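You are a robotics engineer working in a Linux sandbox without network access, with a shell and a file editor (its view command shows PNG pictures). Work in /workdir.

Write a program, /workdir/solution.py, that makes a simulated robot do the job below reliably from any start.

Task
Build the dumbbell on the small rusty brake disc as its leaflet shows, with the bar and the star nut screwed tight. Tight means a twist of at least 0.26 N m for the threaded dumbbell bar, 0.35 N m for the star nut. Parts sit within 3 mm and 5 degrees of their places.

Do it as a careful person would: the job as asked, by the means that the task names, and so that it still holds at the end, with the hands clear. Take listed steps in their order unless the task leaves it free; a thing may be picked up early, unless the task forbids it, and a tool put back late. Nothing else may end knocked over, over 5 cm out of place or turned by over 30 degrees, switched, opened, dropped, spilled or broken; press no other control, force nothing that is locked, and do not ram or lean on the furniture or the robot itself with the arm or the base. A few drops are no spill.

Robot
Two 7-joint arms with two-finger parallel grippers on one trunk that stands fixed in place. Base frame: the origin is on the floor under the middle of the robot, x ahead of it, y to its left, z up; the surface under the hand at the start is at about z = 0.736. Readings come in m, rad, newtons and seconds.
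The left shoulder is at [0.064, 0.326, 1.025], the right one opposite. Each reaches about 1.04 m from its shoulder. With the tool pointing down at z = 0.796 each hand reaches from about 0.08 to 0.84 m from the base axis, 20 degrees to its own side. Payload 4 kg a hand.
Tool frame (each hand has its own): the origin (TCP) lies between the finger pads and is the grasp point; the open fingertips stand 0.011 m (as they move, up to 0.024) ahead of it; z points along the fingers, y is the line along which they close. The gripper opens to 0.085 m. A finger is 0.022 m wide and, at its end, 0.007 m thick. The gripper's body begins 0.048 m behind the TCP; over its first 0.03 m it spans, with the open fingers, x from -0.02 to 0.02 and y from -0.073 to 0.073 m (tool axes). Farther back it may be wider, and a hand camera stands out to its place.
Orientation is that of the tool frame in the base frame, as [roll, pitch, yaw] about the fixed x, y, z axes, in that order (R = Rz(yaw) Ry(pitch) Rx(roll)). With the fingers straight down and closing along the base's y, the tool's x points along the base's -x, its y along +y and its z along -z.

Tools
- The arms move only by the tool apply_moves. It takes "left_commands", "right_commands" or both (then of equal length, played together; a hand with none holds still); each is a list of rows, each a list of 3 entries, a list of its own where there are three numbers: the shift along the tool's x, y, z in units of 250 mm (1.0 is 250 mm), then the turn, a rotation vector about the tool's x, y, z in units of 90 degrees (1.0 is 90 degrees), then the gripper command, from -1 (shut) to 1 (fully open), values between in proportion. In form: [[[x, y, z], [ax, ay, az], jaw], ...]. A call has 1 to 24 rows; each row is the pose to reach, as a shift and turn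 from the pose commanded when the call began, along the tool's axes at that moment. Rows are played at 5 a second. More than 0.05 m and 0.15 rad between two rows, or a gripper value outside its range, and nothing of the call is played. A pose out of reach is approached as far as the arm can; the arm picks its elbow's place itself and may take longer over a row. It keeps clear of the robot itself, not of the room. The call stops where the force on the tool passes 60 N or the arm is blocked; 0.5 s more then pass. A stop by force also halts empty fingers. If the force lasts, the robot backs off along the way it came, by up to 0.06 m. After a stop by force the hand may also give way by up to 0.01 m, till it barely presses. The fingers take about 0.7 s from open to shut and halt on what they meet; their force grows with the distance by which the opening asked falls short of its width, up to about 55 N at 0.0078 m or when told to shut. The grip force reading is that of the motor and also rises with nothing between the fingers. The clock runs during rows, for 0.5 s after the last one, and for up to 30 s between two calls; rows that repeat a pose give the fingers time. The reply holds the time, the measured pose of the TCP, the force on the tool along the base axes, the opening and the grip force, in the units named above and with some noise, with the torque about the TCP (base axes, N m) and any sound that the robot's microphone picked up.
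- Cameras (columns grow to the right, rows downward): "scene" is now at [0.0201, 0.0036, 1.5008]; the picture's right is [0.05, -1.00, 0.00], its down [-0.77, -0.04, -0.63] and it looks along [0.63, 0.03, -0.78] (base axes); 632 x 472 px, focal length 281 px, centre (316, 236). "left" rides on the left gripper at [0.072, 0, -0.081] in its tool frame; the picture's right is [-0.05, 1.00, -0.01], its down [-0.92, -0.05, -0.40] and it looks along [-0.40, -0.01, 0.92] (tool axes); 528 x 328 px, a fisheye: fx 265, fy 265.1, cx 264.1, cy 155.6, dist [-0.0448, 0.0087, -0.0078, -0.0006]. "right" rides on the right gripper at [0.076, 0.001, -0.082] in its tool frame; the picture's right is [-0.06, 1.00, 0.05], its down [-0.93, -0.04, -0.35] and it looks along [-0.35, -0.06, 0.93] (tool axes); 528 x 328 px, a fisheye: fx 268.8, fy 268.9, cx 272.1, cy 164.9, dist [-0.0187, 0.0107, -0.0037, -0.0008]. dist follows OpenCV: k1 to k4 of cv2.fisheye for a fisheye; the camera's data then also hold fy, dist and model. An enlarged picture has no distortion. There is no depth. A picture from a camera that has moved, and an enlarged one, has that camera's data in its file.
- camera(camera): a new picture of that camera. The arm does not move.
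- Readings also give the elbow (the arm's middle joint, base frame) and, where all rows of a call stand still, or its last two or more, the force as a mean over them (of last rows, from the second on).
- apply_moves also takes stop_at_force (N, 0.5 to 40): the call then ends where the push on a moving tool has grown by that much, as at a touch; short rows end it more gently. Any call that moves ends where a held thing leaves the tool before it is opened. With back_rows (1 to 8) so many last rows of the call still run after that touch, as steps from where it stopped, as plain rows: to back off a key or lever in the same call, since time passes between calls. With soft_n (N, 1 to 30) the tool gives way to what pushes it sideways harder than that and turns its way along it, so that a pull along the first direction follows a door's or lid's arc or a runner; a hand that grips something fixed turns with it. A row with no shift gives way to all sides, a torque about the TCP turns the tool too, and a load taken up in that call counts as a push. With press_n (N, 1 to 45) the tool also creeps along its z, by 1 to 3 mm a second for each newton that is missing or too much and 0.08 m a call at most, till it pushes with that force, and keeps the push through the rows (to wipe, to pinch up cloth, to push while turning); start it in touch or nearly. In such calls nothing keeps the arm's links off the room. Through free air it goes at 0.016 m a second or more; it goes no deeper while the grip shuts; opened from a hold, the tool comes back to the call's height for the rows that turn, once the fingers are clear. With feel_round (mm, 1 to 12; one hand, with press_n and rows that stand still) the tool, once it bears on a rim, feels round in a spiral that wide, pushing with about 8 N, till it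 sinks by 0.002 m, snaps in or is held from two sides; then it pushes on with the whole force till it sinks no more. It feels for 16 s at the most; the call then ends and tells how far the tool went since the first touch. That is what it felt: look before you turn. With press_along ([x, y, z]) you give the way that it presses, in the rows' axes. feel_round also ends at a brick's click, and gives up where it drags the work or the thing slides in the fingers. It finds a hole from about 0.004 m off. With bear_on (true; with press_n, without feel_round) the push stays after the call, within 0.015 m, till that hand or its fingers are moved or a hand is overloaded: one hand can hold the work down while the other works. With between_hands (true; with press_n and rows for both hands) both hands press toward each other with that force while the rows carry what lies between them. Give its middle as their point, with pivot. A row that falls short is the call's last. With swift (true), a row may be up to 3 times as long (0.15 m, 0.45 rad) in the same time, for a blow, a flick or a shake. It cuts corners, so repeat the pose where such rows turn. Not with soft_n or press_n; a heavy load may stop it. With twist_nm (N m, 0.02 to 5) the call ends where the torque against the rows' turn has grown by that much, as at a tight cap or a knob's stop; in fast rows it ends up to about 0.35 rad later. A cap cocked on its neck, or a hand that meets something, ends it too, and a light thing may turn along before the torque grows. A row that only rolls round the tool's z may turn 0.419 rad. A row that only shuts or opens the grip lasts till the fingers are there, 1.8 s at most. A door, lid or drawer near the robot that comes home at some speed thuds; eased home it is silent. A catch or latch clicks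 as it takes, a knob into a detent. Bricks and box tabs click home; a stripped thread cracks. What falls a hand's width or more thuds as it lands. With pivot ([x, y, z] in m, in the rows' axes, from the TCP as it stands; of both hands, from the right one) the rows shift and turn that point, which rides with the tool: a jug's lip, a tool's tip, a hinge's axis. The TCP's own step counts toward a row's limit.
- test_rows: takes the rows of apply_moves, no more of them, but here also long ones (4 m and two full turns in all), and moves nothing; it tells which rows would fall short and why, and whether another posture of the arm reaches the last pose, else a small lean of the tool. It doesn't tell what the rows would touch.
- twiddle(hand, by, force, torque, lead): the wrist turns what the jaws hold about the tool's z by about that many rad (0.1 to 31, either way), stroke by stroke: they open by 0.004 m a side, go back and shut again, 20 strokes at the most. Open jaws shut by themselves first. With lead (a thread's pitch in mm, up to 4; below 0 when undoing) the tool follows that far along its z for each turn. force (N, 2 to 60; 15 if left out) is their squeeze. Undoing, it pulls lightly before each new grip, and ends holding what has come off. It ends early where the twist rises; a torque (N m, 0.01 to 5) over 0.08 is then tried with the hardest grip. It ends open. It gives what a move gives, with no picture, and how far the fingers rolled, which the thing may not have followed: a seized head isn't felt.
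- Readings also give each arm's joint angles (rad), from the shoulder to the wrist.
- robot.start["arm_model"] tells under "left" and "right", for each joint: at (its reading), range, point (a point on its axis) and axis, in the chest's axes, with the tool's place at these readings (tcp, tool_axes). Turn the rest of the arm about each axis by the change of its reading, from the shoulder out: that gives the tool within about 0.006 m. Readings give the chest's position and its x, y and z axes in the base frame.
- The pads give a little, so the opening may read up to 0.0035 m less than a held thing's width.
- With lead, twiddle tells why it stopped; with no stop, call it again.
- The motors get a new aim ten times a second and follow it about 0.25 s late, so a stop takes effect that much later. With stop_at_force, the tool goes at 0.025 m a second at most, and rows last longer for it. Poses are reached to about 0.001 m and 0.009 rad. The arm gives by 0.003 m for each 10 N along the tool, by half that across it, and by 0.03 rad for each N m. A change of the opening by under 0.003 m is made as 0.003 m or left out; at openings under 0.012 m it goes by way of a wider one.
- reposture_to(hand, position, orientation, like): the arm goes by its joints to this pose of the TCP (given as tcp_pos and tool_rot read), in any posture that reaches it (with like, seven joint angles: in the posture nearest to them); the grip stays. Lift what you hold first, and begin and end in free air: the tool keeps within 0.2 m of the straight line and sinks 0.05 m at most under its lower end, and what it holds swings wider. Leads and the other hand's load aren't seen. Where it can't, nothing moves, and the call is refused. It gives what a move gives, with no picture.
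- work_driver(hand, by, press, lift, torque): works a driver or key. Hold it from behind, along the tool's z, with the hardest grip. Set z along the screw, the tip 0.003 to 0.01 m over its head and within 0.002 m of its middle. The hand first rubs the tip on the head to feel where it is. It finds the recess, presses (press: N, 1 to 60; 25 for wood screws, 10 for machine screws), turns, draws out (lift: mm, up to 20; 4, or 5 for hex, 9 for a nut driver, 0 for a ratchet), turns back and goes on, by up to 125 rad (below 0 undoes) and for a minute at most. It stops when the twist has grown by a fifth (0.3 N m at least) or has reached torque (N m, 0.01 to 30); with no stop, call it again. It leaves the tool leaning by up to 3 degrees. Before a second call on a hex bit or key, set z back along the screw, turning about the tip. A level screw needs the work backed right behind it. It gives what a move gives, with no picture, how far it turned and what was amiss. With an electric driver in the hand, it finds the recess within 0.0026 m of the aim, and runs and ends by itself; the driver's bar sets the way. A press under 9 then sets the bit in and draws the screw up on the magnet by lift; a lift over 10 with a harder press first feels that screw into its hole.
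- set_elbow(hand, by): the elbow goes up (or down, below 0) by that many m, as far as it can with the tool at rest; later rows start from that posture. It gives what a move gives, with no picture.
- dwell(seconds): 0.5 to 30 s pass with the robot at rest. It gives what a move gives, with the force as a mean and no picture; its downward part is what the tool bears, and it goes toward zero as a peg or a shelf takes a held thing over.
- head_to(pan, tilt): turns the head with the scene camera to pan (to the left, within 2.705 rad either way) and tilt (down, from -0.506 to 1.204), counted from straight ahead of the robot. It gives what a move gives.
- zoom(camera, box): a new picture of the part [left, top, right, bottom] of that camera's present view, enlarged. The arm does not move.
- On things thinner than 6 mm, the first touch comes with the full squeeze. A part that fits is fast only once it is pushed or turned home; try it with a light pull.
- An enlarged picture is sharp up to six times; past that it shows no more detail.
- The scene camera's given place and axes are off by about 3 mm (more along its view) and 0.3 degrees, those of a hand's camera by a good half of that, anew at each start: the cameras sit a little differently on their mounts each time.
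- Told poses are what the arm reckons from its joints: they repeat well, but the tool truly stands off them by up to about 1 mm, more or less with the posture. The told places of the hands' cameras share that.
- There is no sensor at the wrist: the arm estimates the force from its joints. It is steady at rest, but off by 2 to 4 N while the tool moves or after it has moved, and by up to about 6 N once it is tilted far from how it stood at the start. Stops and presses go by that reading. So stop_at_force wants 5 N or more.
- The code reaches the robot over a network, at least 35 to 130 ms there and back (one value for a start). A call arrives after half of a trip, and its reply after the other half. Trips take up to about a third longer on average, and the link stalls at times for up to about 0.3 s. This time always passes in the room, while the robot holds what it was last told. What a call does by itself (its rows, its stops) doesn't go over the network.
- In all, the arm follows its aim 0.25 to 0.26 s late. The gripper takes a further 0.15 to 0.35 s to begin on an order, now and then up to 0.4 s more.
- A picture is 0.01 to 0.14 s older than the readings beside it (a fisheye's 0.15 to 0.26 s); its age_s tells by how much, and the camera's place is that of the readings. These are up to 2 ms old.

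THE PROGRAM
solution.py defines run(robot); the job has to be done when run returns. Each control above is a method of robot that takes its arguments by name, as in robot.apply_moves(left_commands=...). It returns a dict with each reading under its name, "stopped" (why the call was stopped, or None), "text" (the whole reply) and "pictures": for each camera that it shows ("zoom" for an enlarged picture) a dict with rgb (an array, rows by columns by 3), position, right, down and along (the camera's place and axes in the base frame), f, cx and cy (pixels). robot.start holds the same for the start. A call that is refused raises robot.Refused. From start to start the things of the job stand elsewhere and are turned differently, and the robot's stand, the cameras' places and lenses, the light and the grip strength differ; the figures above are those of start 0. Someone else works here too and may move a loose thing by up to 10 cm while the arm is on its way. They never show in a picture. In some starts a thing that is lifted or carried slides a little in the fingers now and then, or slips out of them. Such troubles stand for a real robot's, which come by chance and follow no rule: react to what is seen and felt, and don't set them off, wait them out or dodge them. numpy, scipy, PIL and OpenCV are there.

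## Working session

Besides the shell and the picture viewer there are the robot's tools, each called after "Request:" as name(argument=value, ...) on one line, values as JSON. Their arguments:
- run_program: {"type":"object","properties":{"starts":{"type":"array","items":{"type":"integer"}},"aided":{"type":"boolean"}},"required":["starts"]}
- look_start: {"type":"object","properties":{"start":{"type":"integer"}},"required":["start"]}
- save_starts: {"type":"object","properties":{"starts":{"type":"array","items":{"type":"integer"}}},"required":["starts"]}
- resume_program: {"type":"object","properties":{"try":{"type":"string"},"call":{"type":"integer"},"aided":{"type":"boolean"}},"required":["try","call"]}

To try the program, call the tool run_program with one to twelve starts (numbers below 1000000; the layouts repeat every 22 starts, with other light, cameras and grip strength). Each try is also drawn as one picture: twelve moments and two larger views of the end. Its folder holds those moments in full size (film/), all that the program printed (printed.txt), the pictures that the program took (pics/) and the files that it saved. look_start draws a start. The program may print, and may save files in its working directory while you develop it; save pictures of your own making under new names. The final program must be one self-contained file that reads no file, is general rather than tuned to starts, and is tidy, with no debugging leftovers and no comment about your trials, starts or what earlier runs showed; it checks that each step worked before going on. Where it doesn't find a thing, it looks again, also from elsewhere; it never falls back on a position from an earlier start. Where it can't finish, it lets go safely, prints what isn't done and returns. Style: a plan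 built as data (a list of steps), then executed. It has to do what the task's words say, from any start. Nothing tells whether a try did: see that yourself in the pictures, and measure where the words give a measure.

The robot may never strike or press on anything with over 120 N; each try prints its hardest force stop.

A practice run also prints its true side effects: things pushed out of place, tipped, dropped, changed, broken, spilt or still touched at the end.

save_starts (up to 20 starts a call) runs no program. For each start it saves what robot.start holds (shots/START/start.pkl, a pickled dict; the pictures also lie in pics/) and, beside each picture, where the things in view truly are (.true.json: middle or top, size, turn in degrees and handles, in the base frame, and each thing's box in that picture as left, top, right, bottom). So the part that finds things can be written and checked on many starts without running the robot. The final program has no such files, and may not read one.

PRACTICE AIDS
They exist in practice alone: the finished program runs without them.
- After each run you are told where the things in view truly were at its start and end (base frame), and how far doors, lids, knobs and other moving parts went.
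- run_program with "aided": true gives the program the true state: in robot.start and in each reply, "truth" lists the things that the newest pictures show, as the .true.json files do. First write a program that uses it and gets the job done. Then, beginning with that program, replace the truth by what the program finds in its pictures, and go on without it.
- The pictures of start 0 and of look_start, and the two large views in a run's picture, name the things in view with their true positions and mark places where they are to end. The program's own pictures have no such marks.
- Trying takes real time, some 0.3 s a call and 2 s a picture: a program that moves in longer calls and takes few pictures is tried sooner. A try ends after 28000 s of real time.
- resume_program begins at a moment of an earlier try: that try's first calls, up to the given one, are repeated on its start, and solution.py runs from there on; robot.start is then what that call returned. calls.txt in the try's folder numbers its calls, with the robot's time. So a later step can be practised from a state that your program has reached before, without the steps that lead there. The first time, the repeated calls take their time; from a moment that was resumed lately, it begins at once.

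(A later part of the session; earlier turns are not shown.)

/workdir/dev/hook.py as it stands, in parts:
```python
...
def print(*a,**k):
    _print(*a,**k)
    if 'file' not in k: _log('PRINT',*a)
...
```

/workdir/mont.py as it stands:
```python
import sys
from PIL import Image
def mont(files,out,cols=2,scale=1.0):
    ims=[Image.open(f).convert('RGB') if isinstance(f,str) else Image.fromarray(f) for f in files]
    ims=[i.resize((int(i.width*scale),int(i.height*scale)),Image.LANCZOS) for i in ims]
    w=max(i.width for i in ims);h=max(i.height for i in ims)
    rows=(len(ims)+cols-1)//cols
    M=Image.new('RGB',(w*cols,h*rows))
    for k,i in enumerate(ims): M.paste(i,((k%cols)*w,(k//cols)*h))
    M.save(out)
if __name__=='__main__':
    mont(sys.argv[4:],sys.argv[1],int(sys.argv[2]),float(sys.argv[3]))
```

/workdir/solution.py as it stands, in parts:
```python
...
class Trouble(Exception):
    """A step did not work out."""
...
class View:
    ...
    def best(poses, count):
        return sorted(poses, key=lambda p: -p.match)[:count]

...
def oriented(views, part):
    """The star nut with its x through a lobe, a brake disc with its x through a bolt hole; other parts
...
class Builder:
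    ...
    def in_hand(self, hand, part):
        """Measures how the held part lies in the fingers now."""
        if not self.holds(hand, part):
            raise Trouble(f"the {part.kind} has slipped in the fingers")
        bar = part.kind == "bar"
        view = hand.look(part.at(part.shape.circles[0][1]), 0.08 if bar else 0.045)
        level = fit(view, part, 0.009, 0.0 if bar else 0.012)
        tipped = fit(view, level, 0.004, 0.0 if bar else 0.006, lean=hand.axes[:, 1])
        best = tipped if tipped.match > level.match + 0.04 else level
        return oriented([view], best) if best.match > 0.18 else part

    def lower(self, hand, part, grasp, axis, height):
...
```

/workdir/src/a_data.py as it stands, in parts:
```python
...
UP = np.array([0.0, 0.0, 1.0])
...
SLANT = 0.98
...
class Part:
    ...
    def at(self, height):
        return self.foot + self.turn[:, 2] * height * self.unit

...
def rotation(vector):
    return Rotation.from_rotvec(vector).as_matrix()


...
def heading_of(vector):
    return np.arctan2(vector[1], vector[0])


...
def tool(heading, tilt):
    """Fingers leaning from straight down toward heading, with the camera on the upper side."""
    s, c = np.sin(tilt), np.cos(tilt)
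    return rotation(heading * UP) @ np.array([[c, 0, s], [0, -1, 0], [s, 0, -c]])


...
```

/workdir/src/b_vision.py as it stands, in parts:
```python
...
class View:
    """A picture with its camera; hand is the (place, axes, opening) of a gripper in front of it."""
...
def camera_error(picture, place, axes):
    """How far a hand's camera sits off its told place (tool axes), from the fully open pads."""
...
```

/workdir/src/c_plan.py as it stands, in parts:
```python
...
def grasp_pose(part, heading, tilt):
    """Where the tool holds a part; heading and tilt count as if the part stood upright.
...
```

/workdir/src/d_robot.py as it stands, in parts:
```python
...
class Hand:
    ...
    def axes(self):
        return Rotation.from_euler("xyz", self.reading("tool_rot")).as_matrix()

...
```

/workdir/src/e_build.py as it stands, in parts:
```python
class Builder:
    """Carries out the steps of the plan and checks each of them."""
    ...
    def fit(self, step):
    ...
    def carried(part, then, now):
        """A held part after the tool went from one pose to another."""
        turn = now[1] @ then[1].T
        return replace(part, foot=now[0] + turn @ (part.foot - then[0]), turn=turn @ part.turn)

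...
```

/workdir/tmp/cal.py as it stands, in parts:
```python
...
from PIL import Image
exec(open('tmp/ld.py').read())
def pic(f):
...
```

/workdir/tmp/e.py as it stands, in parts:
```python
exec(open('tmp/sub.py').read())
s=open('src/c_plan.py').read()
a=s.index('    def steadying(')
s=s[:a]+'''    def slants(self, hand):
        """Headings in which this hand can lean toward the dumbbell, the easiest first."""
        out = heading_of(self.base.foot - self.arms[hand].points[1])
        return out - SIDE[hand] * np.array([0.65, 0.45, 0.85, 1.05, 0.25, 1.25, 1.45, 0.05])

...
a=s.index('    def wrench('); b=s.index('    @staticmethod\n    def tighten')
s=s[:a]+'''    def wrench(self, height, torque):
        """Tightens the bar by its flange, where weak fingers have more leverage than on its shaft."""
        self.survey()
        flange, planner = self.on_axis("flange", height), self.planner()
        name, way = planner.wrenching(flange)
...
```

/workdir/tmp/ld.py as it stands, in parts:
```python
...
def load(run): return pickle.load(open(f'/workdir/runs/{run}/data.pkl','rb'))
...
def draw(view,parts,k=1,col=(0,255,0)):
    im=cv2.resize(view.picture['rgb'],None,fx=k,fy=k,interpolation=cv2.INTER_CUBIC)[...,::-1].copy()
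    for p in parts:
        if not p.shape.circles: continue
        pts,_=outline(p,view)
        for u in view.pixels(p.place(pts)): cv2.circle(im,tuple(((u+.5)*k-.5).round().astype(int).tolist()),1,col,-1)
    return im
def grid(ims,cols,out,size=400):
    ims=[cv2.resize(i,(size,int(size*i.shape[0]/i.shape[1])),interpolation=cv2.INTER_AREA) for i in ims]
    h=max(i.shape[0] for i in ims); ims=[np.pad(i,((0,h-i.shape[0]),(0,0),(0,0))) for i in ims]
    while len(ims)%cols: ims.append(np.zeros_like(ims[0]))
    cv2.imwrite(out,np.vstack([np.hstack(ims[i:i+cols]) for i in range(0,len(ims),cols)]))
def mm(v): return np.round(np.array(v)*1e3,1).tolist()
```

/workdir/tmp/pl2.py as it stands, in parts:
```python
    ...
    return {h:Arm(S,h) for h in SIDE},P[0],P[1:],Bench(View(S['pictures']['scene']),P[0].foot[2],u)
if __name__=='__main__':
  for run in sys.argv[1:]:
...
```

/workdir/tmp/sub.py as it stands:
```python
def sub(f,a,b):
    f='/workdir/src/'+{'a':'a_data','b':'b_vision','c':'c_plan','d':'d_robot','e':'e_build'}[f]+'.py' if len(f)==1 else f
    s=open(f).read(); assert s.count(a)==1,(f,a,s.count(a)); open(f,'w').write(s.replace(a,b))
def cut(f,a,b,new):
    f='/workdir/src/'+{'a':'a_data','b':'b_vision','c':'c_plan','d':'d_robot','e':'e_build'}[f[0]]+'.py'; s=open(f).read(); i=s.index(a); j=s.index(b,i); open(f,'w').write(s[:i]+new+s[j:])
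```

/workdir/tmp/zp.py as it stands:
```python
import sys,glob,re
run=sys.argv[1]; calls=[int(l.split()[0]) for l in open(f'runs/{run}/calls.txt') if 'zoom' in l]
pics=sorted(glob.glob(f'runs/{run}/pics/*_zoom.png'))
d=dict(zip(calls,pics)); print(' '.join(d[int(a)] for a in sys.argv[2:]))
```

Request:
run_program(starts=[133,142,143,154,156,158,161,162], aided=false)

```text
start 133: the program ran to its end; ended at 1077 s after 563 calls; force stops 0; side effects: none; picture: runs/029_start133/film.png
truly, at the start (base frame, m): rusty dumbbell disc middle [0.568, 0.025, 0.756], turned -92.0 degrees; timing sprocket middle [0.4, -0.057, 0.753], turned -143.0 degrees; hand guard middle [0.713, -0.19, 0.748], turned -93.0 degrees; dumbbell grip middle [0.609, -0.109, 0.791], turned -116.0 degrees; hand guard middle [0.621, -0.262, 0.748], turned -75.0 degrees; timing sprocket middle [0.488, -0.235, 0.753], turned -104.0 degrees; grey dumbbell disc middle [0.534, 0.241, 0.766], turned -96.0 degrees; thick brass washer middle [0.511, -0.332, 0.747], turned -57.0 degrees; threaded dumbbell bar middle [0.722, 0.135, 0.879], turned -159.0 degrees; star nut middle [0.753, 0.275, 0.752], turned -91.0 degrees; bar block middle [0.722, 0.135, 0.756], turned -122.0 degrees; white spacer middle [0.504, 0.449, 0.747], turned -81.0 degrees
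truly, at the end (base frame, m): rusty dumbbell disc middle [0.579, 0.028, 0.756], turned -99.0 degrees; timing sprocket middle [0.579, 0.028, 0.775], turned -174.0 degrees; hand guard middle [0.579, 0.028, 0.9], turned -71.0 degrees; dumbbell grip middle [0.579, 0.028, 0.846], turned -105.0 degrees; hand guard middle [0.579, 0.028, 0.791], turned -66.0 degrees; timing sprocket middle [0.579, 0.028, 0.916], turned -102.0 degrees; grey dumbbell disc middle [0.579, 0.028, 0.942], turned -96.0 degrees; thick brass washer middle [0.579, 0.028, 0.969], turned -34.0 degrees; threaded dumbbell bar middle [0.579, 0.028, 0.869], turned -37.0 degrees; star nut middle [0.579, 0.028, 0.983], turned -41.0 degrees; white spacer middle [0.504, 0.449, 0.747], turned -81.0 degrees; black pulley wheel middle [0.589, 0.48, 0.752], turned -107.0 degrees; white spacer middle [0.543, 0.545, 0.747], turned -61.0 degrees
screw bar: the bar does not get tight
fit grey disc: the grey disc is not where it was expected
The dumbbell is built, with the bar and the star nut tight.

start 142: the program ran to its end; ended at 962 s after 498 calls; force stops 0; side effects: none; picture: runs/029_start142/film.png
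truly, at the start (base frame, m): rusty dumbbell disc middle [0.535, 0.071, 0.746], turned -94.0 degrees; timing sprocket middle [0.649, 0.378, 0.743], turned -88.0 degrees; hand guard middle [0.658, -0.143, 0.737], turned -103.0 degrees; dumbbell grip middle [0.612, -0.101, 0.783], turned -77.0 degrees; hand guard middle [0.66, -0.268, 0.737], turned -50.0 degrees; timing sprocket middle [0.387, -0.145, 0.743], turned -90.0 degrees; grey dumbbell disc middle [0.505, 0.258, 0.756], turned -64.0 degrees; thick brass washer middle [0.475, -0.224, 0.735], turned -92.0 degrees; threaded dumbbell bar middle [0.647, 0.24, 0.877], turned 10.0 degrees; star nut middle [0.406, -0.023, 0.741], turned -55.0 degrees; bar block middle [0.647, 0.24, 0.746], turned -97.0 degrees; white spacer middle [0.42, 0.514, 0.735], turned -147.0 degrees
truly, at the end (base frame, m): rusty dumbbell disc middle [0.54, 0.077, 0.746], turned -97.0 degrees; timing sprocket middle [0.54, 0.076, 0.917], turned -124.0 degrees; hand guard middle [0.541, 0.077, 0.899], turned -76.0 degrees; dumbbell grip middle [0.54, 0.076, 0.841], turned -61.0 degrees; hand guard middle [0.54, 0.077, 0.784], turned 36.0 degrees; timing sprocket middle [0.541, 0.076, 0.766], turned -116.0 degrees; grey dumbbell disc middle [0.541, 0.077, 0.945], turned -95.0 degrees; thick brass washer middle [0.541, 0.076, 0.974], turned -77.0 degrees; threaded dumbbell bar middle [0.54, 0.077, 0.866], turned -127.0 degrees; star nut middle [0.54, 0.077, 0.988], turned -16.0 degrees; white spacer middle [0.42, 0.514, 0.735], turned -147.0 degrees; black heat shield middle [0.616, -0.554, 0.751], turned -83.0 degrees; white gas diffuser middle [0.664, -0.549, 0.754], turned -83.0 degrees; white spacer middle [0.424, 0.565, 0.735],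 turned -42.0 degrees
The dumbbell is built, with the bar and the star nut tight.

start 143: the program ran to its end; ended at 930 s after 467 calls; force stops 0; side effects: none; picture: runs/029_start143/film.png
truly, at the start (base frame, m): rusty dumbbell disc middle [0.558, 0.022, 0.75], turned -89.0 degrees; timing sprocket middle [0.526, -0.141, 0.747], turned -90.0 degrees; hand guard middle [0.637, -0.17, 0.74], turned -117.0 degrees; dumbbell grip middle [0.727, -0.001, 0.789], turned -84.0 degrees; hand guard middle [0.725, -0.274, 0.74], turned -90.0 degrees; timing sprocket middle [0.425, -0.135, 0.747], turned -98.0 degrees; grey dumbbell disc middle [0.542, 0.23, 0.76], turned -76.0 degrees; thick brass washer middle [0.553, -0.303, 0.739], turned -68.0 degrees; threaded dumbbell bar middle [0.755, 0.107, 0.89], turned -24.0 degrees; star nut middle [0.766, 0.339, 0.744], turned -96.0 degrees
truly, at the end (base frame, m): rusty dumbbell disc middle [0.563, 0.027, 0.75], turned -89.0 degrees; timing sprocket middle [0.563, 0.027, 0.933], turned -80.0 degrees; hand guard middle [0.563, 0.027, 0.914], turned -66.0 degrees; dumbbell grip middle [0.564, 0.026, 0.852], turned -95.0 degrees; hand guard middle [0.564, 0.027, 0.79], turned -7.0 degrees; timing sprocket middle [0.563, 0.027, 0.771], turned -95.0 degrees; grey dumbbell disc middle [0.564, 0.027, 0.963], turned -88.0 degrees; thick brass washer middle [0.564, 0.027, 0.994], turned -117.0 degrees; threaded dumbbell bar middle [0.563, 0.027, 0.879], turned 115.0 degrees; star nut middle [0.563, 0.027, 1.009], turned 43.0 degrees; white spacer middle [0.53, 0.468, 0.738], turned -100.0 degrees; black heat shield middle [0.563, -0.584, 0.755], turned -91.0 degrees; white gas diffuser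 middle [0.613, -0.585, 0.758], turned -91.0 degrees
The dumbbell is built, with the bar and the star nut tight.

start 154: the program ran to its end; ended at 1419 s after 727 calls; force stops 0; side effects: none; picture: runs/029_start154/film.png
truly, at the start (base frame, m): rusty dumbbell disc middle [0.542, 0.055, 0.752], turned -78.0 degrees; timing sprocket middle [0.454, -0.088, 0.748], turned -90.0 degrees; hand guard middle [0.608, -0.125, 0.742], turned -83.0 degrees; dumbbell grip middle [0.743, 0.052, 0.791], turned -135.0 degrees; hand guard middle [0.455, -0.279, 0.742], turned -58.0 degrees; timing sprocket middle [0.425, -0.199, 0.748], turned -64.0 degrees; grey dumbbell disc middle [0.48, 0.278, 0.762], turned -119.0 degrees; thick brass washer middle [0.705, -0.238, 0.741], turned -68.0 degrees; threaded dumbbell bar middle [0.706, 0.247, 0.891], turned 31.0 degrees; star nut middle [0.735, 0.349, 0.746], turned -105.0 degrees; white spacer middle [0.455, 0.492, 0.74], turned -69.0 degrees; bar block middle [0.706, 0.247, 0.752], turned -85.0 degrees; white spacer middle [0.442, 0.57, 0.74], turned -110.0 degrees; black pulley wheel middle [0.6, 0.563, 0.744], turned -42.0 degrees; long steel sleeve middle [0.661, 0.544, 0.754], turned -83.0 degrees
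truly, at the end (base frame, m): rusty dumbbell disc middle [0.424, 0.057, 0.752], turned -85.0 degrees; timing sprocket middle [0.423, 0.058, 0.933], turned -86.0 degrees; hand guard middle [0.424, 0.057, 0.914], turned -65.0 degrees; dumbbell grip middle [0.423, 0.058, 0.853], turned 56.0 degrees; hand guard middle [0.424, 0.057, 0.792], turned -32.0 degrees; timing sprocket middle [0.424, 0.058, 0.773], turned -78.0 degrees; grey dumbbell disc middle [0.424, 0.057, 0.962], turned -173.0 degrees; thick brass washer middle [0.424, 0.058, 0.993], turned -50.0 degrees; threaded dumbbell bar middle [0.424, 0.057, 0.879], turned 112.0 degrees; star nut middle [0.424, 0.057, 1.009], turned -14.0 degrees; white spacer middle [0.455, 0.492, 0.74], turned -69.0 degrees; black heat shield middle [0.637, -0.548, 0.756], turned -85.0 degrees; white gas diffuser middle [0.686, -0.544, 0.759], turned -85.0 degrees; white spacer middle [0.442, 0.57, 0.74], turned -110.0 degrees
find rusty disc: the steadying hand missed the rusty disc's rim
fit grip: the grip does not go on
fit grey disc: the left hand did not get there (stopped in row 4 (left hand): the held thing left the tool; the commanded pose is now the measured one)
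fit washer: the right hand did not get there (stopped in row 4 (right hand): the held thing left the tool; the commanded pose is now the measured one)
The dumbbell is built, with the bar and the star nut tight.

start 156: the program ran to its end; ended at 904 s after 455 calls; force stops 0; side effects: none; picture: runs/029_start156/film.png
truly, at the start (base frame, m): rusty dumbbell disc middle [0.51, 0.063, 0.756], turned -90.0 degrees; timing sprocket middle [0.478, -0.074, 0.753], turned -89.0 degrees; hand guard middle [0.69, -0.074, 0.747], turned -93.0 degrees; dumbbell grip middle [0.587, -0.115, 0.795], turned -98.0 degrees; hand guard middle [0.686, -0.225, 0.747], turned -84.0 degrees; timing sprocket middle [0.363, -0.063, 0.753], turned -100.0 degrees; grey dumbbell disc middle [0.453, 0.302, 0.767], turned -118.0 degrees; thick brass washer middle [0.59, -0.191, 0.745], turned -96.0 degrees; threaded dumbbell bar middle [0.666, 0.23, 0.894], turned 51.0 degrees; star nut middle [0.609, 0.377, 0.751], turned -98.0 degrees; white spacer middle [0.443, 0.495, 0.745], turned -118.0 degrees
truly, at the end (base frame, m): rusty dumbbell disc middle [0.514, 0.067, 0.756], turned -94.0 degrees; timing sprocket middle [0.514, 0.067, 0.777], turned -100.0 degrees; hand guard middle [0.514, 0.067, 0.796], turned -90.0 degrees; dumbbell grip middle [0.514, 0.067, 0.856], turned -79.0 degrees; hand guard middle [0.514, 0.067, 0.917], turned -38.0 degrees; grey dumbbell disc middle [0.514, 0.067, 0.965], turned -94.0 degrees; thick brass washer middle [0.514, 0.067, 0.995], turned -82.0 degrees; threaded dumbbell bar middle [0.514, 0.067, 0.882], turned 26.0 degrees; star nut middle [0.514, 0.067, 1.01], turned 72.0 degrees; white spacer middle [0.443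, 0.495, 0.745], turned -118.0 degrees; long steel sleeve middle [0.577, 0.489, 0.76], turned -41.0 degrees; black heat shield middle [0.647, -0.538, 0.762], turned -123.0 degrees; red insulator middle [0.621, -0.58, 0.761], turned -123.0 degrees
The dumbbell is built, with the bar and the star nut tight.

start 158: the program ran to its end; ended at 940 s after 513 calls; force stops 0; side effects: none; picture: runs/029_start158/film.png
truly, at the start (base frame, m): rusty dumbbell disc middle [0.566, 0.039, 0.756], turned -62.0 degrees; timing sprocket middle [0.545, -0.122, 0.753], turned -73.0 degrees; hand guard middle [0.738, -0.12, 0.748], turned -98.0 degrees; dumbbell grip middle [0.685, -0.092, 0.791], turned -81.0 degrees; hand guard middle [0.754, -0.234, 0.748], turned -78.0 degrees; timing sprocket middle [0.532, -0.212, 0.753], turned -92.0 degrees; grey dumbbell disc middle [0.532, 0.218, 0.765], turned -86.0 degrees; thick brass washer middle [0.444, -0.197, 0.746], turned -94.0 degrees; threaded dumbbell bar middle [0.767, 0.059, 0.88], turned -72.0 degrees; star nut middle [0.581, 0.378, 0.751], turned -87.0 degrees; bar block middle [0.767, 0.059, 0.756], turned -58.0 degrees; black pulley wheel middle [0.498, 0.534, 0.751], turned -47.0 degrees; white spacer middle [0.426, 0.527, 0.746], turned -138.0 degrees
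truly, at the end (base frame, m): rusty dumbbell disc middle [0.571, 0.044, 0.756], turned -63.0 degrees; timing sprocket middle [0.571, 0.043, 0.918], turned -69.0 degrees; hand guard middle [0.571, 0.043, 0.901], turned -74.0 degrees; dumbbell grip middle [0.571, 0.045, 0.847], turned -69.0 degrees; hand guard middle [0.571, 0.044, 0.792], turned 6.0 degrees; timing sprocket middle [0.571, 0.044, 0.775], turned -71.0 degrees; grey dumbbell disc middle [0.57, 0.044, 0.944], turned -61.0 degrees; thick brass washer middle [0.571, 0.043, 0.972], turned -74.0 degrees; threaded dumbbell bar middle [0.571, 0.044, 0.87], turned 6.0 degrees; star nut middle [0.571, 0.044, 0.986], turned -167.0 degrees; white spacer middle [0.426, 0.527, 0.746], turned -138.0 degrees; black pulley wheel middle [0.498, 0.534, 0.751], turned -47.0 degrees
fit sprocket: the right hand did not get there (stopped in row 6 (right hand): the held thing left the tool; the commanded pose is now the measured one)
fit washer: the right hand did not get there (stopped in row 6 (right hand): the held thing left the tool; the commanded pose is now the measured one)
The dumbbell is built, with the bar and the star nut tight.

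start 161: the program ran to its end; ended at 1084 s after 587 calls; force stops 0; side effects: none; picture: runs/029_start161/film.png
truly, at the start (base frame, m): rusty dumbbell disc middle [0.593, -0.045, 0.762], turned -79.0 degrees; timing sprocket middle [0.438, -0.025, 0.759], turned -87.0 degrees; hand guard middle [0.583, -0.222, 0.753], turned -100.0 degrees; dumbbell grip middle [0.486, -0.138, 0.797], turned -110.0 degrees; hand guard middle [0.688, -0.296, 0.753], turned -73.0 degrees; timing sprocket middle [0.469, -0.23, 0.759], turned -125.0 degrees; grey dumbbell disc middle [0.524, 0.163, 0.771], turned -116.0 degrees; thick brass washer middle [0.486, -0.343, 0.752], turned -96.0 degrees; threaded dumbbell bar middle [0.679, 0.179, 0.888], turned -69.0 degrees; star nut middle [0.773, 0.271, 0.757], turned -66.0 degrees; bar block middle [0.679, 0.179, 0.762], turned -103.0 degrees; white spacer middle [0.507, 0.441, 0.751], turned -106.0 degrees
truly, at the end (base frame, m): rusty dumbbell disc middle [0.596, -0.044, 0.762], turned -85.0 degrees; timing sprocket middle [0.596, -0.044, 0.926], turned -92.0 degrees; hand guard middle [0.596, -0.044, 0.798], turned -60.0 degrees; dumbbell grip middle [0.596, -0.044, 0.853], turned -104.0 degrees; hand guard middle [0.597, -0.044, 0.909], turned -17.0 degrees; timing sprocket middle [0.596, -0.044, 0.781], turned -97.0 degrees; grey dumbbell disc middle [0.596, -0.044, 0.953], turned -173.0 degrees; thick brass washer middle [0.596, -0.044, 0.981], turned -88.0 degrees; threaded dumbbell bar middle [0.596, -0.044, 0.877], turned -50.0 degrees; star nut middle [0.596, -0.044, 0.994], turned 156.0 degrees; white spacer middle [0.507, 0.441, 0.751], turned -106.0 degrees; black pulley wheel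 middle [0.625, 0.443, 0.757], turned -147.0 degrees; white spacer middle [0.55, 0.542, 0.751], turned -123.0 degrees; long steel sleeve middle [0.754, 0.393, 0.767], turned -66.0 degrees; brass thumb nut middle [0.548, 0.597, 0.754], turned -102.0 degrees
fit guard: the right hand did not get there (stopped in row 8 (right hand): the held thing left the tool; the commanded pose is now the measured one)
fit washer: the right hand did not get there (stopped in row 6 (right hand): the held thing left the tool; the commanded pose is now the measured one)
The dumbbell is built, with the bar and the star nut tight.

start 162: the program ran to its end; ended at 1160 s after 587 calls; force stops 0; side effects: none; picture: runs/029_start162/film.png
truly, at the start (base frame, m): rusty dumbbell disc middle [0.505, 0.002, 0.754], turned -103.0 degrees; timing sprocket middle [0.499, -0.172, 0.751], turned -98.0 degrees; hand guard middle [0.673, -0.213, 0.745], turned -83.0 degrees; dumbbell grip middle [0.671, -0.094, 0.789], turned -79.0 degrees; hand guard middle [0.576, -0.272, 0.745], turned -102.0 degrees; timing sprocket middle [0.432, -0.223, 0.751], turned -114.0 degrees; grey dumbbell disc middle [0.528, 0.183, 0.763], turned -90.0 degrees; thick brass washer middle [0.543, -0.333, 0.744], turned -73.0 degrees; threaded dumbbell bar middle [0.705, 0.115, 0.88], turned 37.0 degrees; star nut middle [0.758, 0.286, 0.749], turned -140.0 degrees; long steel sleeve middle [0.606, 0.402, 0.758], turned -138.0 degrees; bar block middle [0.705, 0.115, 0.754], turned -110.0 degrees; white spacer middle [0.494, 0.439, 0.744], turned -140.0 degrees
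truly, at the end (base frame, m): rusty dumbbell disc middle [0.505, 0.001, 0.754], turned -103.0 degrees; timing sprocket middle [0.506, 0.002, 0.918], turned -75.0 degrees; hand guard middle [0.506, 0.001, 0.79], turned -20.0 degrees; dumbbell grip middle [0.506, 0.002, 0.845], turned -65.0 degrees; hand guard middle [0.505, 0.001, 0.901], turned -124.0 degrees; timing sprocket middle [0.505, 0.001, 0.773], turned -120.0 degrees; grey dumbbell disc middle [0.506, 0.001, 0.945], turned -102.0 degrees; thick brass washer middle [0.506, 0.001, 0.973], turned -25.0 degrees; threaded dumbbell bar middle [0.505, 0.001, 0.869], turned -175.0 degrees; star nut middle [0.505, 0.001, 0.987], turned 125.0 degrees; long steel sleeve middle [0.606, 0.402, 0.758], turned -138.0 degrees; white spacer middle [0.494, 0.439, 0.744], turned -140.0 degrees; white spacer middle [0.531, 0.53, 0.744], turned -85.0 degrees; black pulley wheel middle [0.632, 0.514, 0.748], turned -53.0 degrees
fit sprocket: the right hand did not get there (stopped in row 6 (right hand): the held thing left the tool; the commanded pose is now the measured one)
fit sprocket: the right hand did not get there (stopped in row 5 (right hand): the held thing left the tool; the commanded pose is now the measured one)
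fit guard: the right hand did not get there (stopped in row 7 (right hand): the held thing left the tool; the commanded pose is now the measured one)
fit guard: the left hand did not get there (stopped in row 6 (left hand): the held thing left the tool; the commanded pose is now the measured one)
The dumbbell is built, with the bar and the star nut tight.
```

```bash
cd /workdir; grep -v apply_moves runs/029_start154/calls.txt | awk '$1<470{printf "%s:%s ", $1, substr($4,1,1)}'; echo
```

```text
3:r 6:c 11:r 14:c 17:z 18:z 21:z 24:z 25:z 26:z 27:z 28:r 40:c 43:r 47:c 50:z 51:z 54:z 57:z 58:z 59:z 60:z 61:r 72:z 73:z 74:z 75:z 76:z 77:r 78:z 81:z 86:z 94:z 95:z 100:z 104:z 105:z 106:r 114:z 154:z 163:z 164:z 165:r 169:z 172:z 175:z 176:z 178:z 181:z 185:z 193:z 194:z 200:z 205:z 206:z 207:r 209:z 212:z 216:z 224:z 225:z 231:z 236:z 237:z 238:r 240:z 243:z 247:z 256:z 257:z 263:z 269:z 275:z 281:z 287:z 293:z 300:z 307:z 314:z 321:z 328:z 347:z 348:z 349:z 350:z 351:r 355:z 358:z 361:r 365:z 368:z 371:r 395:z 396:z 399:z 402:z 405:r 406:z 409:z 413:z 421:z 422:z 429:z 433:z 434:z 435:r 437:z 440:z 444:z 453:z 454:z 460:z 465:z 466:z 468:z 
```

View /workdir/runs/029_start154/film.png

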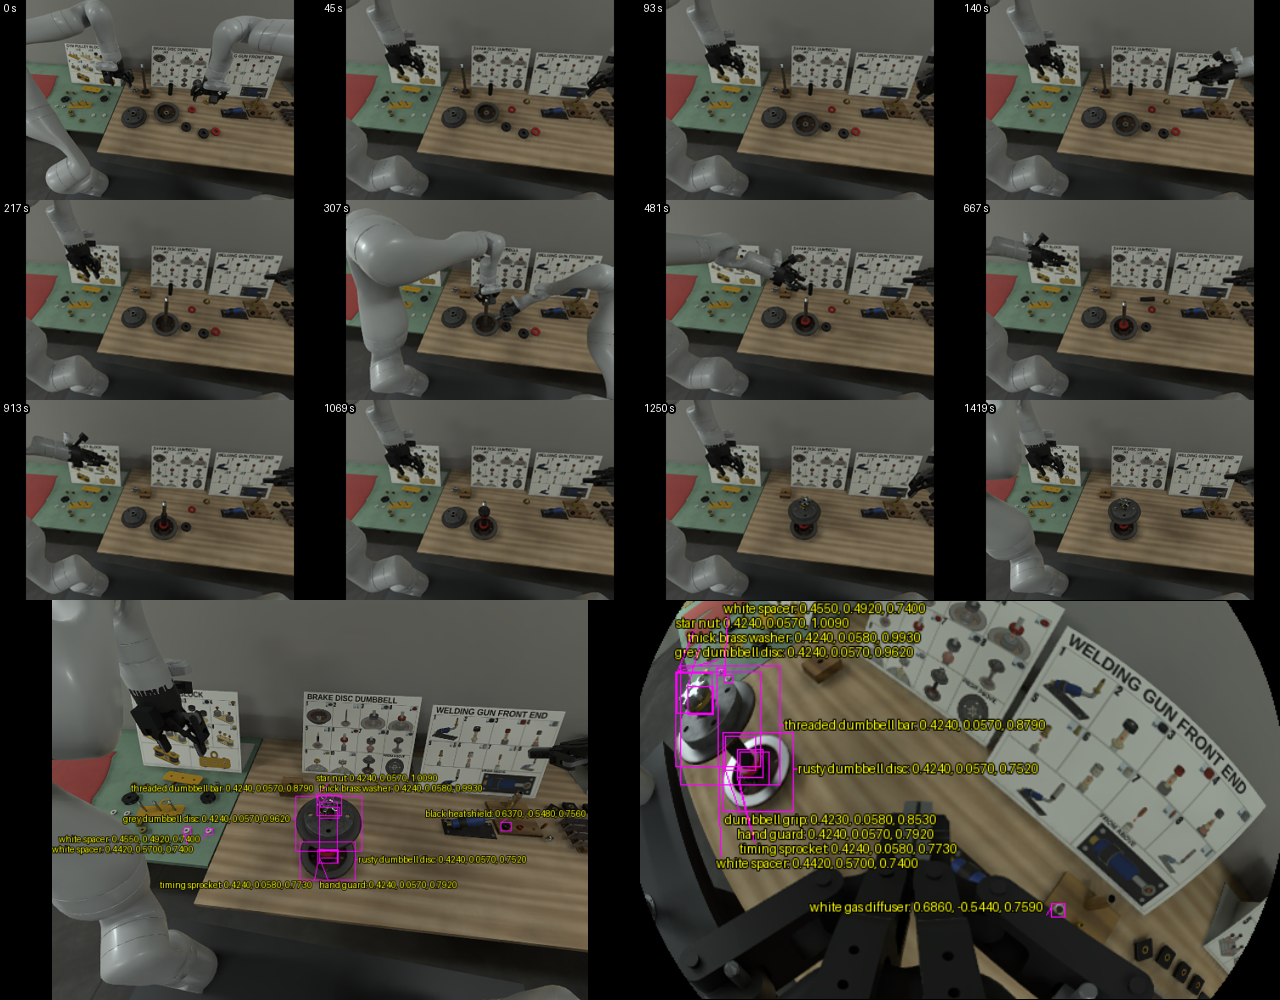

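```bash
cd /workdir && python mont.py tmp/m.png 6 0.45 $(python tmp/zp.py 029_start154 243 247 257 263 269 275 281 293 307 328 413 422); sed -n 256,275p runs/029_start154/calls.txt | awk '{printf "%s:%s ", $1,$2}'
```

```text
256:501.7 257:501.9 258:503.6 259:507.9 260:509.1 261:510.5 262:511.8 263:511.9 264:513.6 265:518.0 266:519.1 267:520.4 268:521.8 269:521.8 270:523.5 271:527.9 272:529.0 273:530.4 274:531.7 275:531.7 
```

View /workdir/tmp/m.png

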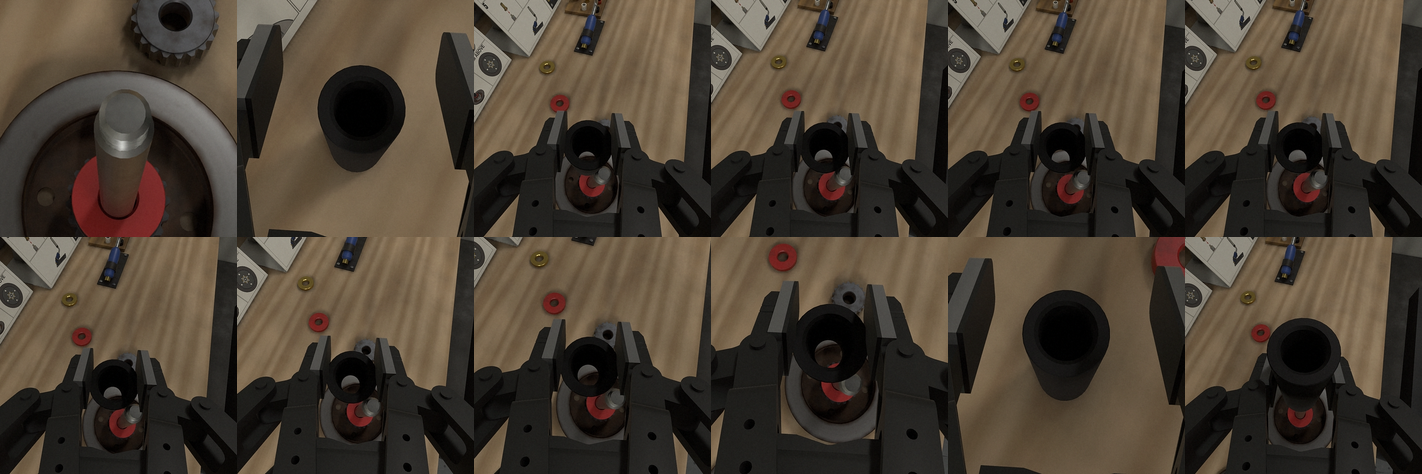

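```bash
cd /workdir && cat > tmp/gr.py <<'EOF'
import json,sys,subprocess
from PIL import Image
exec(open('tmp/ld.py').read())
run='029_start154'
def pic(f):
    d=json.load(open(f[:-4]+'.json')); d['rgb']=np.array(Image.open(f).convert('RGB')); return d
calls=[int(l.split()[0]) for l in open(f'runs/{run}/calls.txt') if 'zoom' in l]
Z=dict(zip(calls,sorted(glob.glob(f'runs/{run}/pics/*_zoom.png'))))
c=View(pic(sorted(glob.glob(f'runs/{run}/pics/*_left.png'))[1])); P,A=np.array([.54,.2,1.12]),tool(0,.35)
mount=(c.eye-P)@A, c.axes@A; err,m=camera_error(c.picture,P,A); print(mm(mount[0]),mm(err),m)
def hv(n):
    v=View(pic(Z[n])); axes=v.axes.T@mount[1]; place=v.eye-axes@mount[0]
    return View(v.picture,axes@err,(place,axes,.033))
if __name__=='__main__':
    ims=[]
    for n in (243,247,257,263,269,328,422):
        v=hv(n); p,a,_=v.hand; print(n,mm(p),np.degrees(Rotation.from_matrix(a).as_euler('xyz')).round(1),v.picture['f'])
        if n<257: continue
        h=heading_of(a[:,2]); g=Part('grip',np.zeros(3),.001045); gp=grasp_pose(g,h,SLANT); g=Builder.carried(g,gp,(p,a))
        res=[]
        for ang in np.radians(np.arange(-30,31,10)):
            for dz in (0,-.015,-.03,-.045):
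                T=rotation(a[:,1]*ang); q=replace(g,foot=p+T@(g.foot+dz*UP-p),turn=T@g.turn)
                r=fit(v,q,.009,.012); r=fit(v,r,.004,.006,lean=a[:,1]); res.append(r)
        res.sort(key=lambda r:-r.match)
        lv=fit(v,g,.009,.012); tp=fit(v,lv,.004,.006,lean=a[:,1]); F=rotation(h*UP)
        for r in [lv,tp]+res[:3]: print('   %.2f'%r.match,'top',mm((r.at(105)-g.at(105))@F),'foot',mm((r.foot-g.foot)@F),'lean %.0f'%np.degrees(np.arcsin(r.turn[:,2]@F[:,0])))
        if n in(257,422): ims+=[draw(v,[lv],2)[350:,200:900],draw(v,[res[0]],2)[350:,200:900]]
    grid([np.clip(i*2.0,0,255).astype('u1') for i in ims],4,'tmp/m.png',380)
EOF
python tmp/gr.py
```

```text
[76.6, -0.5, -83.2] [2.2, -1.1, -4.3] 0.6559975322889842
243 [444.9, 72.3, 1120.4] [-179.8  -56.4  -73. ] 1532.9
247 [742.3, 54.6, 886.5] [179.8 -56.1 -59.3] 874.3
257 [453.2, 54.1, 1122.0] [-178.1  -56.8  -73.7] 411.8
   0.17 top [-2.2, 0.2, -6.4] foot [-2.2, 0.2, -6.4] lean -1
   0.18 top [-2.1, 0.0, -6.2] foot [-1.6, 0.0, -6.2] lean -1
   0.47 top [-3.1, 0.6, -44.7] foot [3.4, 0.5, -44.5] lean -4
   0.47 top [-2.9, 0.6, -45.1] foot [3.7, 0.5, -44.8] lean -4
   0.44 top [-3.0, 0.7, -45.8] foot [15.7, 0.5, -43.9] lean -10
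263 [449.1, 57.0, 1110.9] [178.4 -56.6 -70.8] 411.8
   0.18 top [-3.7, -0.3, -4.2] foot [-3.7, -0.3, -4.2] lean -0
   0.18 top [-3.6, -0.2, -4.2] foot [-3.4, -0.2, -4.2] lean -1
   0.44 top [-4.8, -0.9, -47.1] foot [30.3, -0.4, -41.1] lean -19
   0.44 top [-4.3, -0.8, -47.3] foot [12.2, -0.7, -45.9] lean -9
   0.36 top [-4.3, -0.9, -45.9] foot [-4.2, -0.9, -45.9] lean -0
269 [449.5, 54.4, 1109.8] [179.7 -57.2 -71.7] 411.8
   0.15 top [-6.7, -2.0, -9.1] foot [-6.7, -2.0, -9.1] lean -1
   0.19 top [-6.7, -2.0, -9.2] foot [-6.6, -2.0, -9.2] lean -1
   0.43 top [-3.9, -0.3, -47.3] foot [15.1, -0.2, -45.3] lean -11
   0.42 top [-4.1, -0.3, -47.6] foot [30.6, -0.2, -41.3] lean -20
   0.36 top [-4.5, -0.4, -44.1] foot [-0.1, -0.4, -43.9] lean -3
328 [450.1, 44.3, 1158.6] [179.5 -51.  -71.2] 637.7
   0.14 top [-5.4, 0.2, -0.3] foot [-5.4, 0.2, -0.3] lean 5
   0.18 top [-7.0, -0.2, -3.0] foot [-5.6, -0.2, -3.1] lean 4
   0.54 top [-11.2, -0.5, -46.8] foot [-3.0, -0.5, -47.3] lean 1
   0.41 top [-11.3, -0.6, -46.9] foot [5.5, -0.5, -47.1] lean -4
   0.32 top [-11.6, -1.0, -40.2] foot [-27.8, -1.1, -37.5] lean 14
422 [423.6, 60.3, 1120.6] [-179.7  -56.   -74.3] 408.9
   0.57 top [-0.8, -0.0, 0.6] foot [-0.8, -0.0, 0.6] lean 0
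   0.59 top [-0.7, -0.0, 0.5] foot [-1.6, -0.0, 0.5] lean 1
   0.59 top [-0.7, -0.0, 0.5] foot [-1.6, -0.0, 0.5] lean 1
   0.57 top [-0.8, -0.1, 0.7] foot [-1.4, -0.1, 0.7] lean 0
   0.51 top [-0.1, -0.2, -2.6] foot [23.0, -0.2, -0.2] lean -12
```

View /workdir/tmp/m.png

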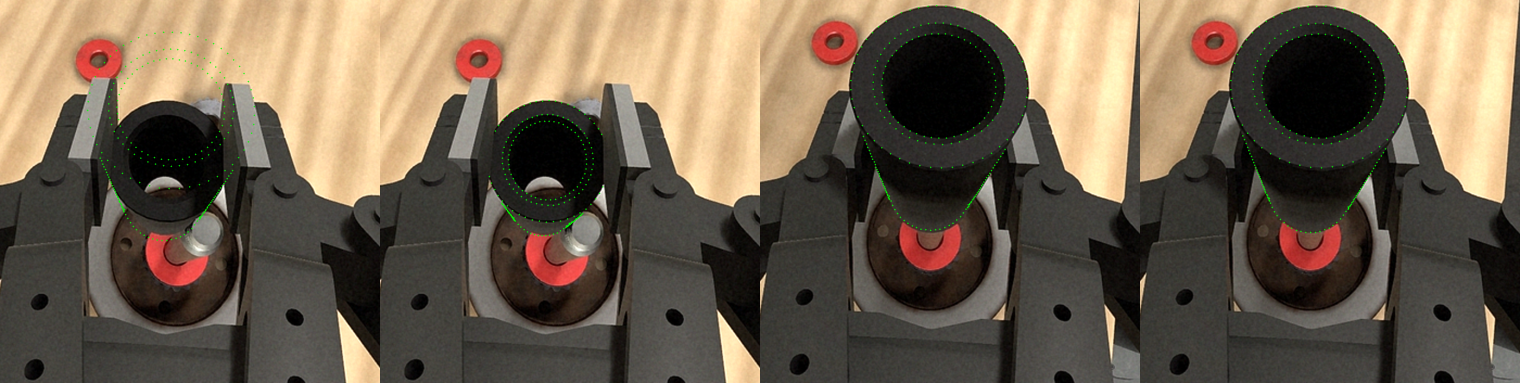

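```bash
cd /workdir; python - <<'EOF'
import glob,re,collections
N=collections.Counter()
for f in sorted(glob.glob('runs/0*/log.txt')):
    last=None
    for l in open(f):
        m=re.match(r'(\d+) FIT in_hand hand (.*) m ([\d.]+) moved (\[[^]]*\]) lean ([\d.]+) (err \[[^]]*\] tilt \d+)?',l)
        if m and m[1]!=last:
            last=m[1]; N[m[2]]+=1; mv=eval(m[4]); e=eval(m[6][4:].split(' tilt')[0]) if m[6] else [0]
            if f>'runs/019' and (float(m[3])<.25 or max(map(abs,mv))>4 or max(map(abs,e))>4): print(f[5:-8],m[1],m[2],m[3],mv,m[6])
print(N)
EOF
grep -h "left the tool" runs/0*/printed.txt | awk -F: '{print $1}' | sort | uniq -c
```

```text
020_start27 366 washer 0.63 [-0.2, -0.1, -5.3] err [1.2, -0.9, -0.5] tilt 0
020_start33 154 sprocket 0.45 [0.2, -1.4, -1.3] err [0.4, -0.7, 4.1] tilt 6
021_start2 483 grey disc 0.65 [-0.1, -0.2, -4.1] err [0.6, -0.5, 0.9] tilt 0
021_start47 50 bar 0.58 [-0.5, -0.2, 0.0] err [-0.5, -0.1, 4.4] tilt 0
021_start49 201 sprocket 0.55 [0.1, -1.4, -6.7] err [0.0, 0.4, 0.3] tilt 0
022_start26 52 bar 0.44 [-0.7, -2.0, 0.0] err [0.3, -4.6, -1.7] tilt 0
022_start45 491 star nut 0.63 [0.0, -0.4, -9.5] err [0.4, -0.1, -0.5] tilt 0
022_start47 490 grey disc 0.66 [-0.7, 0.0, -7.0] err [-1.0, 0.5, 1.2] tilt 1
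022_start52 106 bar 0.40 [1.1, -5.9, 0.0] err [0.2, -1.2, -1.1] tilt 0
022_start55 206 guard 0.58 [0.1, 0.8, -9.7] err [-0.6, -0.3, 0.4] tilt 3
022_start7 97 bar 0.64 [0.3, 0.3, -0.0] err [-0.7, -0.9, -4.8] tilt 0
025_start114 333 grip 0.37 [-0.1, -0.7, -4.1] err [1.4, -0.2, -0.7] tilt 0
025_start114 477 star nut 0.61 [-0.6, 0.1, -4.9] err [-0.4, -0.2, -1.7] tilt 0
025_start120 429 grey disc 0.59 [-0.4, -0.4, -6.4] err [-0.3, -1.3, 0.2] tilt 0
025_start120 524 star nut 0.61 [-0.4, 0.2, -7.5] err [-0.3, 0.6, -1.2] tilt 1
025_start121 364 guard 0.55 [-0.5, 0.2, 0.6] err [0.0, -0.7, 4.6] tilt 5
025_start121 517 washer 0.62 [-0.3, -0.5, -7.3] err [0.2, -1.1, -0.1] tilt 0
025_start121 580 star nut 0.67 [-0.7, 0.2, -7.4] err [0.1, 0.3, -1.4] tilt 0
025_start90 573 guard 0.59 [0.4, -0.8, -0.4] err [0.7, -1.3, 4.1] tilt 6
Counter({'guard': 131, 'sprocket': 127, 'bar': 108, 'star nut': 68, 'grip': 64, 'grey disc': 63, 'washer': 60})
      7 fit grey disc
      7 fit grip
     22 fit guard
     16 fit sprocket
     12 fit star nut
     10 fit washer
```

```bash
cd /workdir && for k in bar sprocket guard grip "grey disc" washer "star nut"; do echo -n "$k: "; grep -h "FIT in_hand hand $k m" runs/02[0-7]*/log.txt | sed -E 's/.* m ([0-9.]+) .*/\1/' | sort -n | head -10 | tr '\n' ' '; echo; done
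```

```text
bar: 0.38 0.40 0.40 0.41 0.41 0.41 0.41 0.42 0.42 0.42 
sprocket: 0.38 0.38 0.41 0.42 0.42 0.44 0.44 0.45 0.45 0.45 
guard: 0.50 0.50 0.50 0.50 0.51 0.51 0.54 0.54 0.54 0.54 
grip: 0.26 0.29 0.34 0.36 0.37 0.37 0.38 0.41 0.41 0.42 
grey disc: 0.57 0.59 0.59 0.59 0.61 0.62 0.62 0.62 0.63 0.64 
washer: 0.50 0.50 0.52 0.52 0.52 0.53 0.53 0.54 0.54 0.54 
star nut: 0.40 0.40 0.50 0.50 0.51 0.51 0.52 0.52 0.53 0.53 
```

```bash
cd /workdir && python - <<'EOF'
exec(open('tmp/sub.py').read())
sub('e','''        return oriented([view], best) if best.match > 0.18 else part
''','''        if best.match > 0.24:
            return oriented([view], best)
        if any(fit(view, replace(part, foot=part.at(-down)), 0.009, 0.012).match > 0.3 for down in (18, 32, 46)):
            raise Trouble(f"the {part.kind} has slid far down in the fingers")
        return part
''')
EOF
cat > tmp/gr2.py <<'EOF'
__name__='x'
exec(open('tmp/gr.py').read())
class H:
    def __init__(s,v): s.v=v; s.axes=v.hand[1]; s.opening=.033
    def look(s,*a): return s.v
for n in (257,263,269,422):
    v=hv(n); p,a,_=v.hand; h=heading_of(a[:,2]); g=Part('grip',np.zeros(3),.001045); g=Builder.carried(g,grasp_pose(g,h,SLANT),(p,a))
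    try: print(n,Builder.in_hand(Builder,H(v),g).match)
    except Trouble as t: print(n,t)
EOF
python tmp/gr2.py; cat src/*.py > solution.py; awk 'length>120' solution.py; cp -r src bak/src030
```

```text
[76.6, -0.5, -83.2] [2.2, -1.1, -4.3] 0.6559975322889842
257 the grip has slid far down in the fingers
263 the grip has slid far down in the fingers
269 the grip has slid far down in the fingers
422 0.5727951312932245
```

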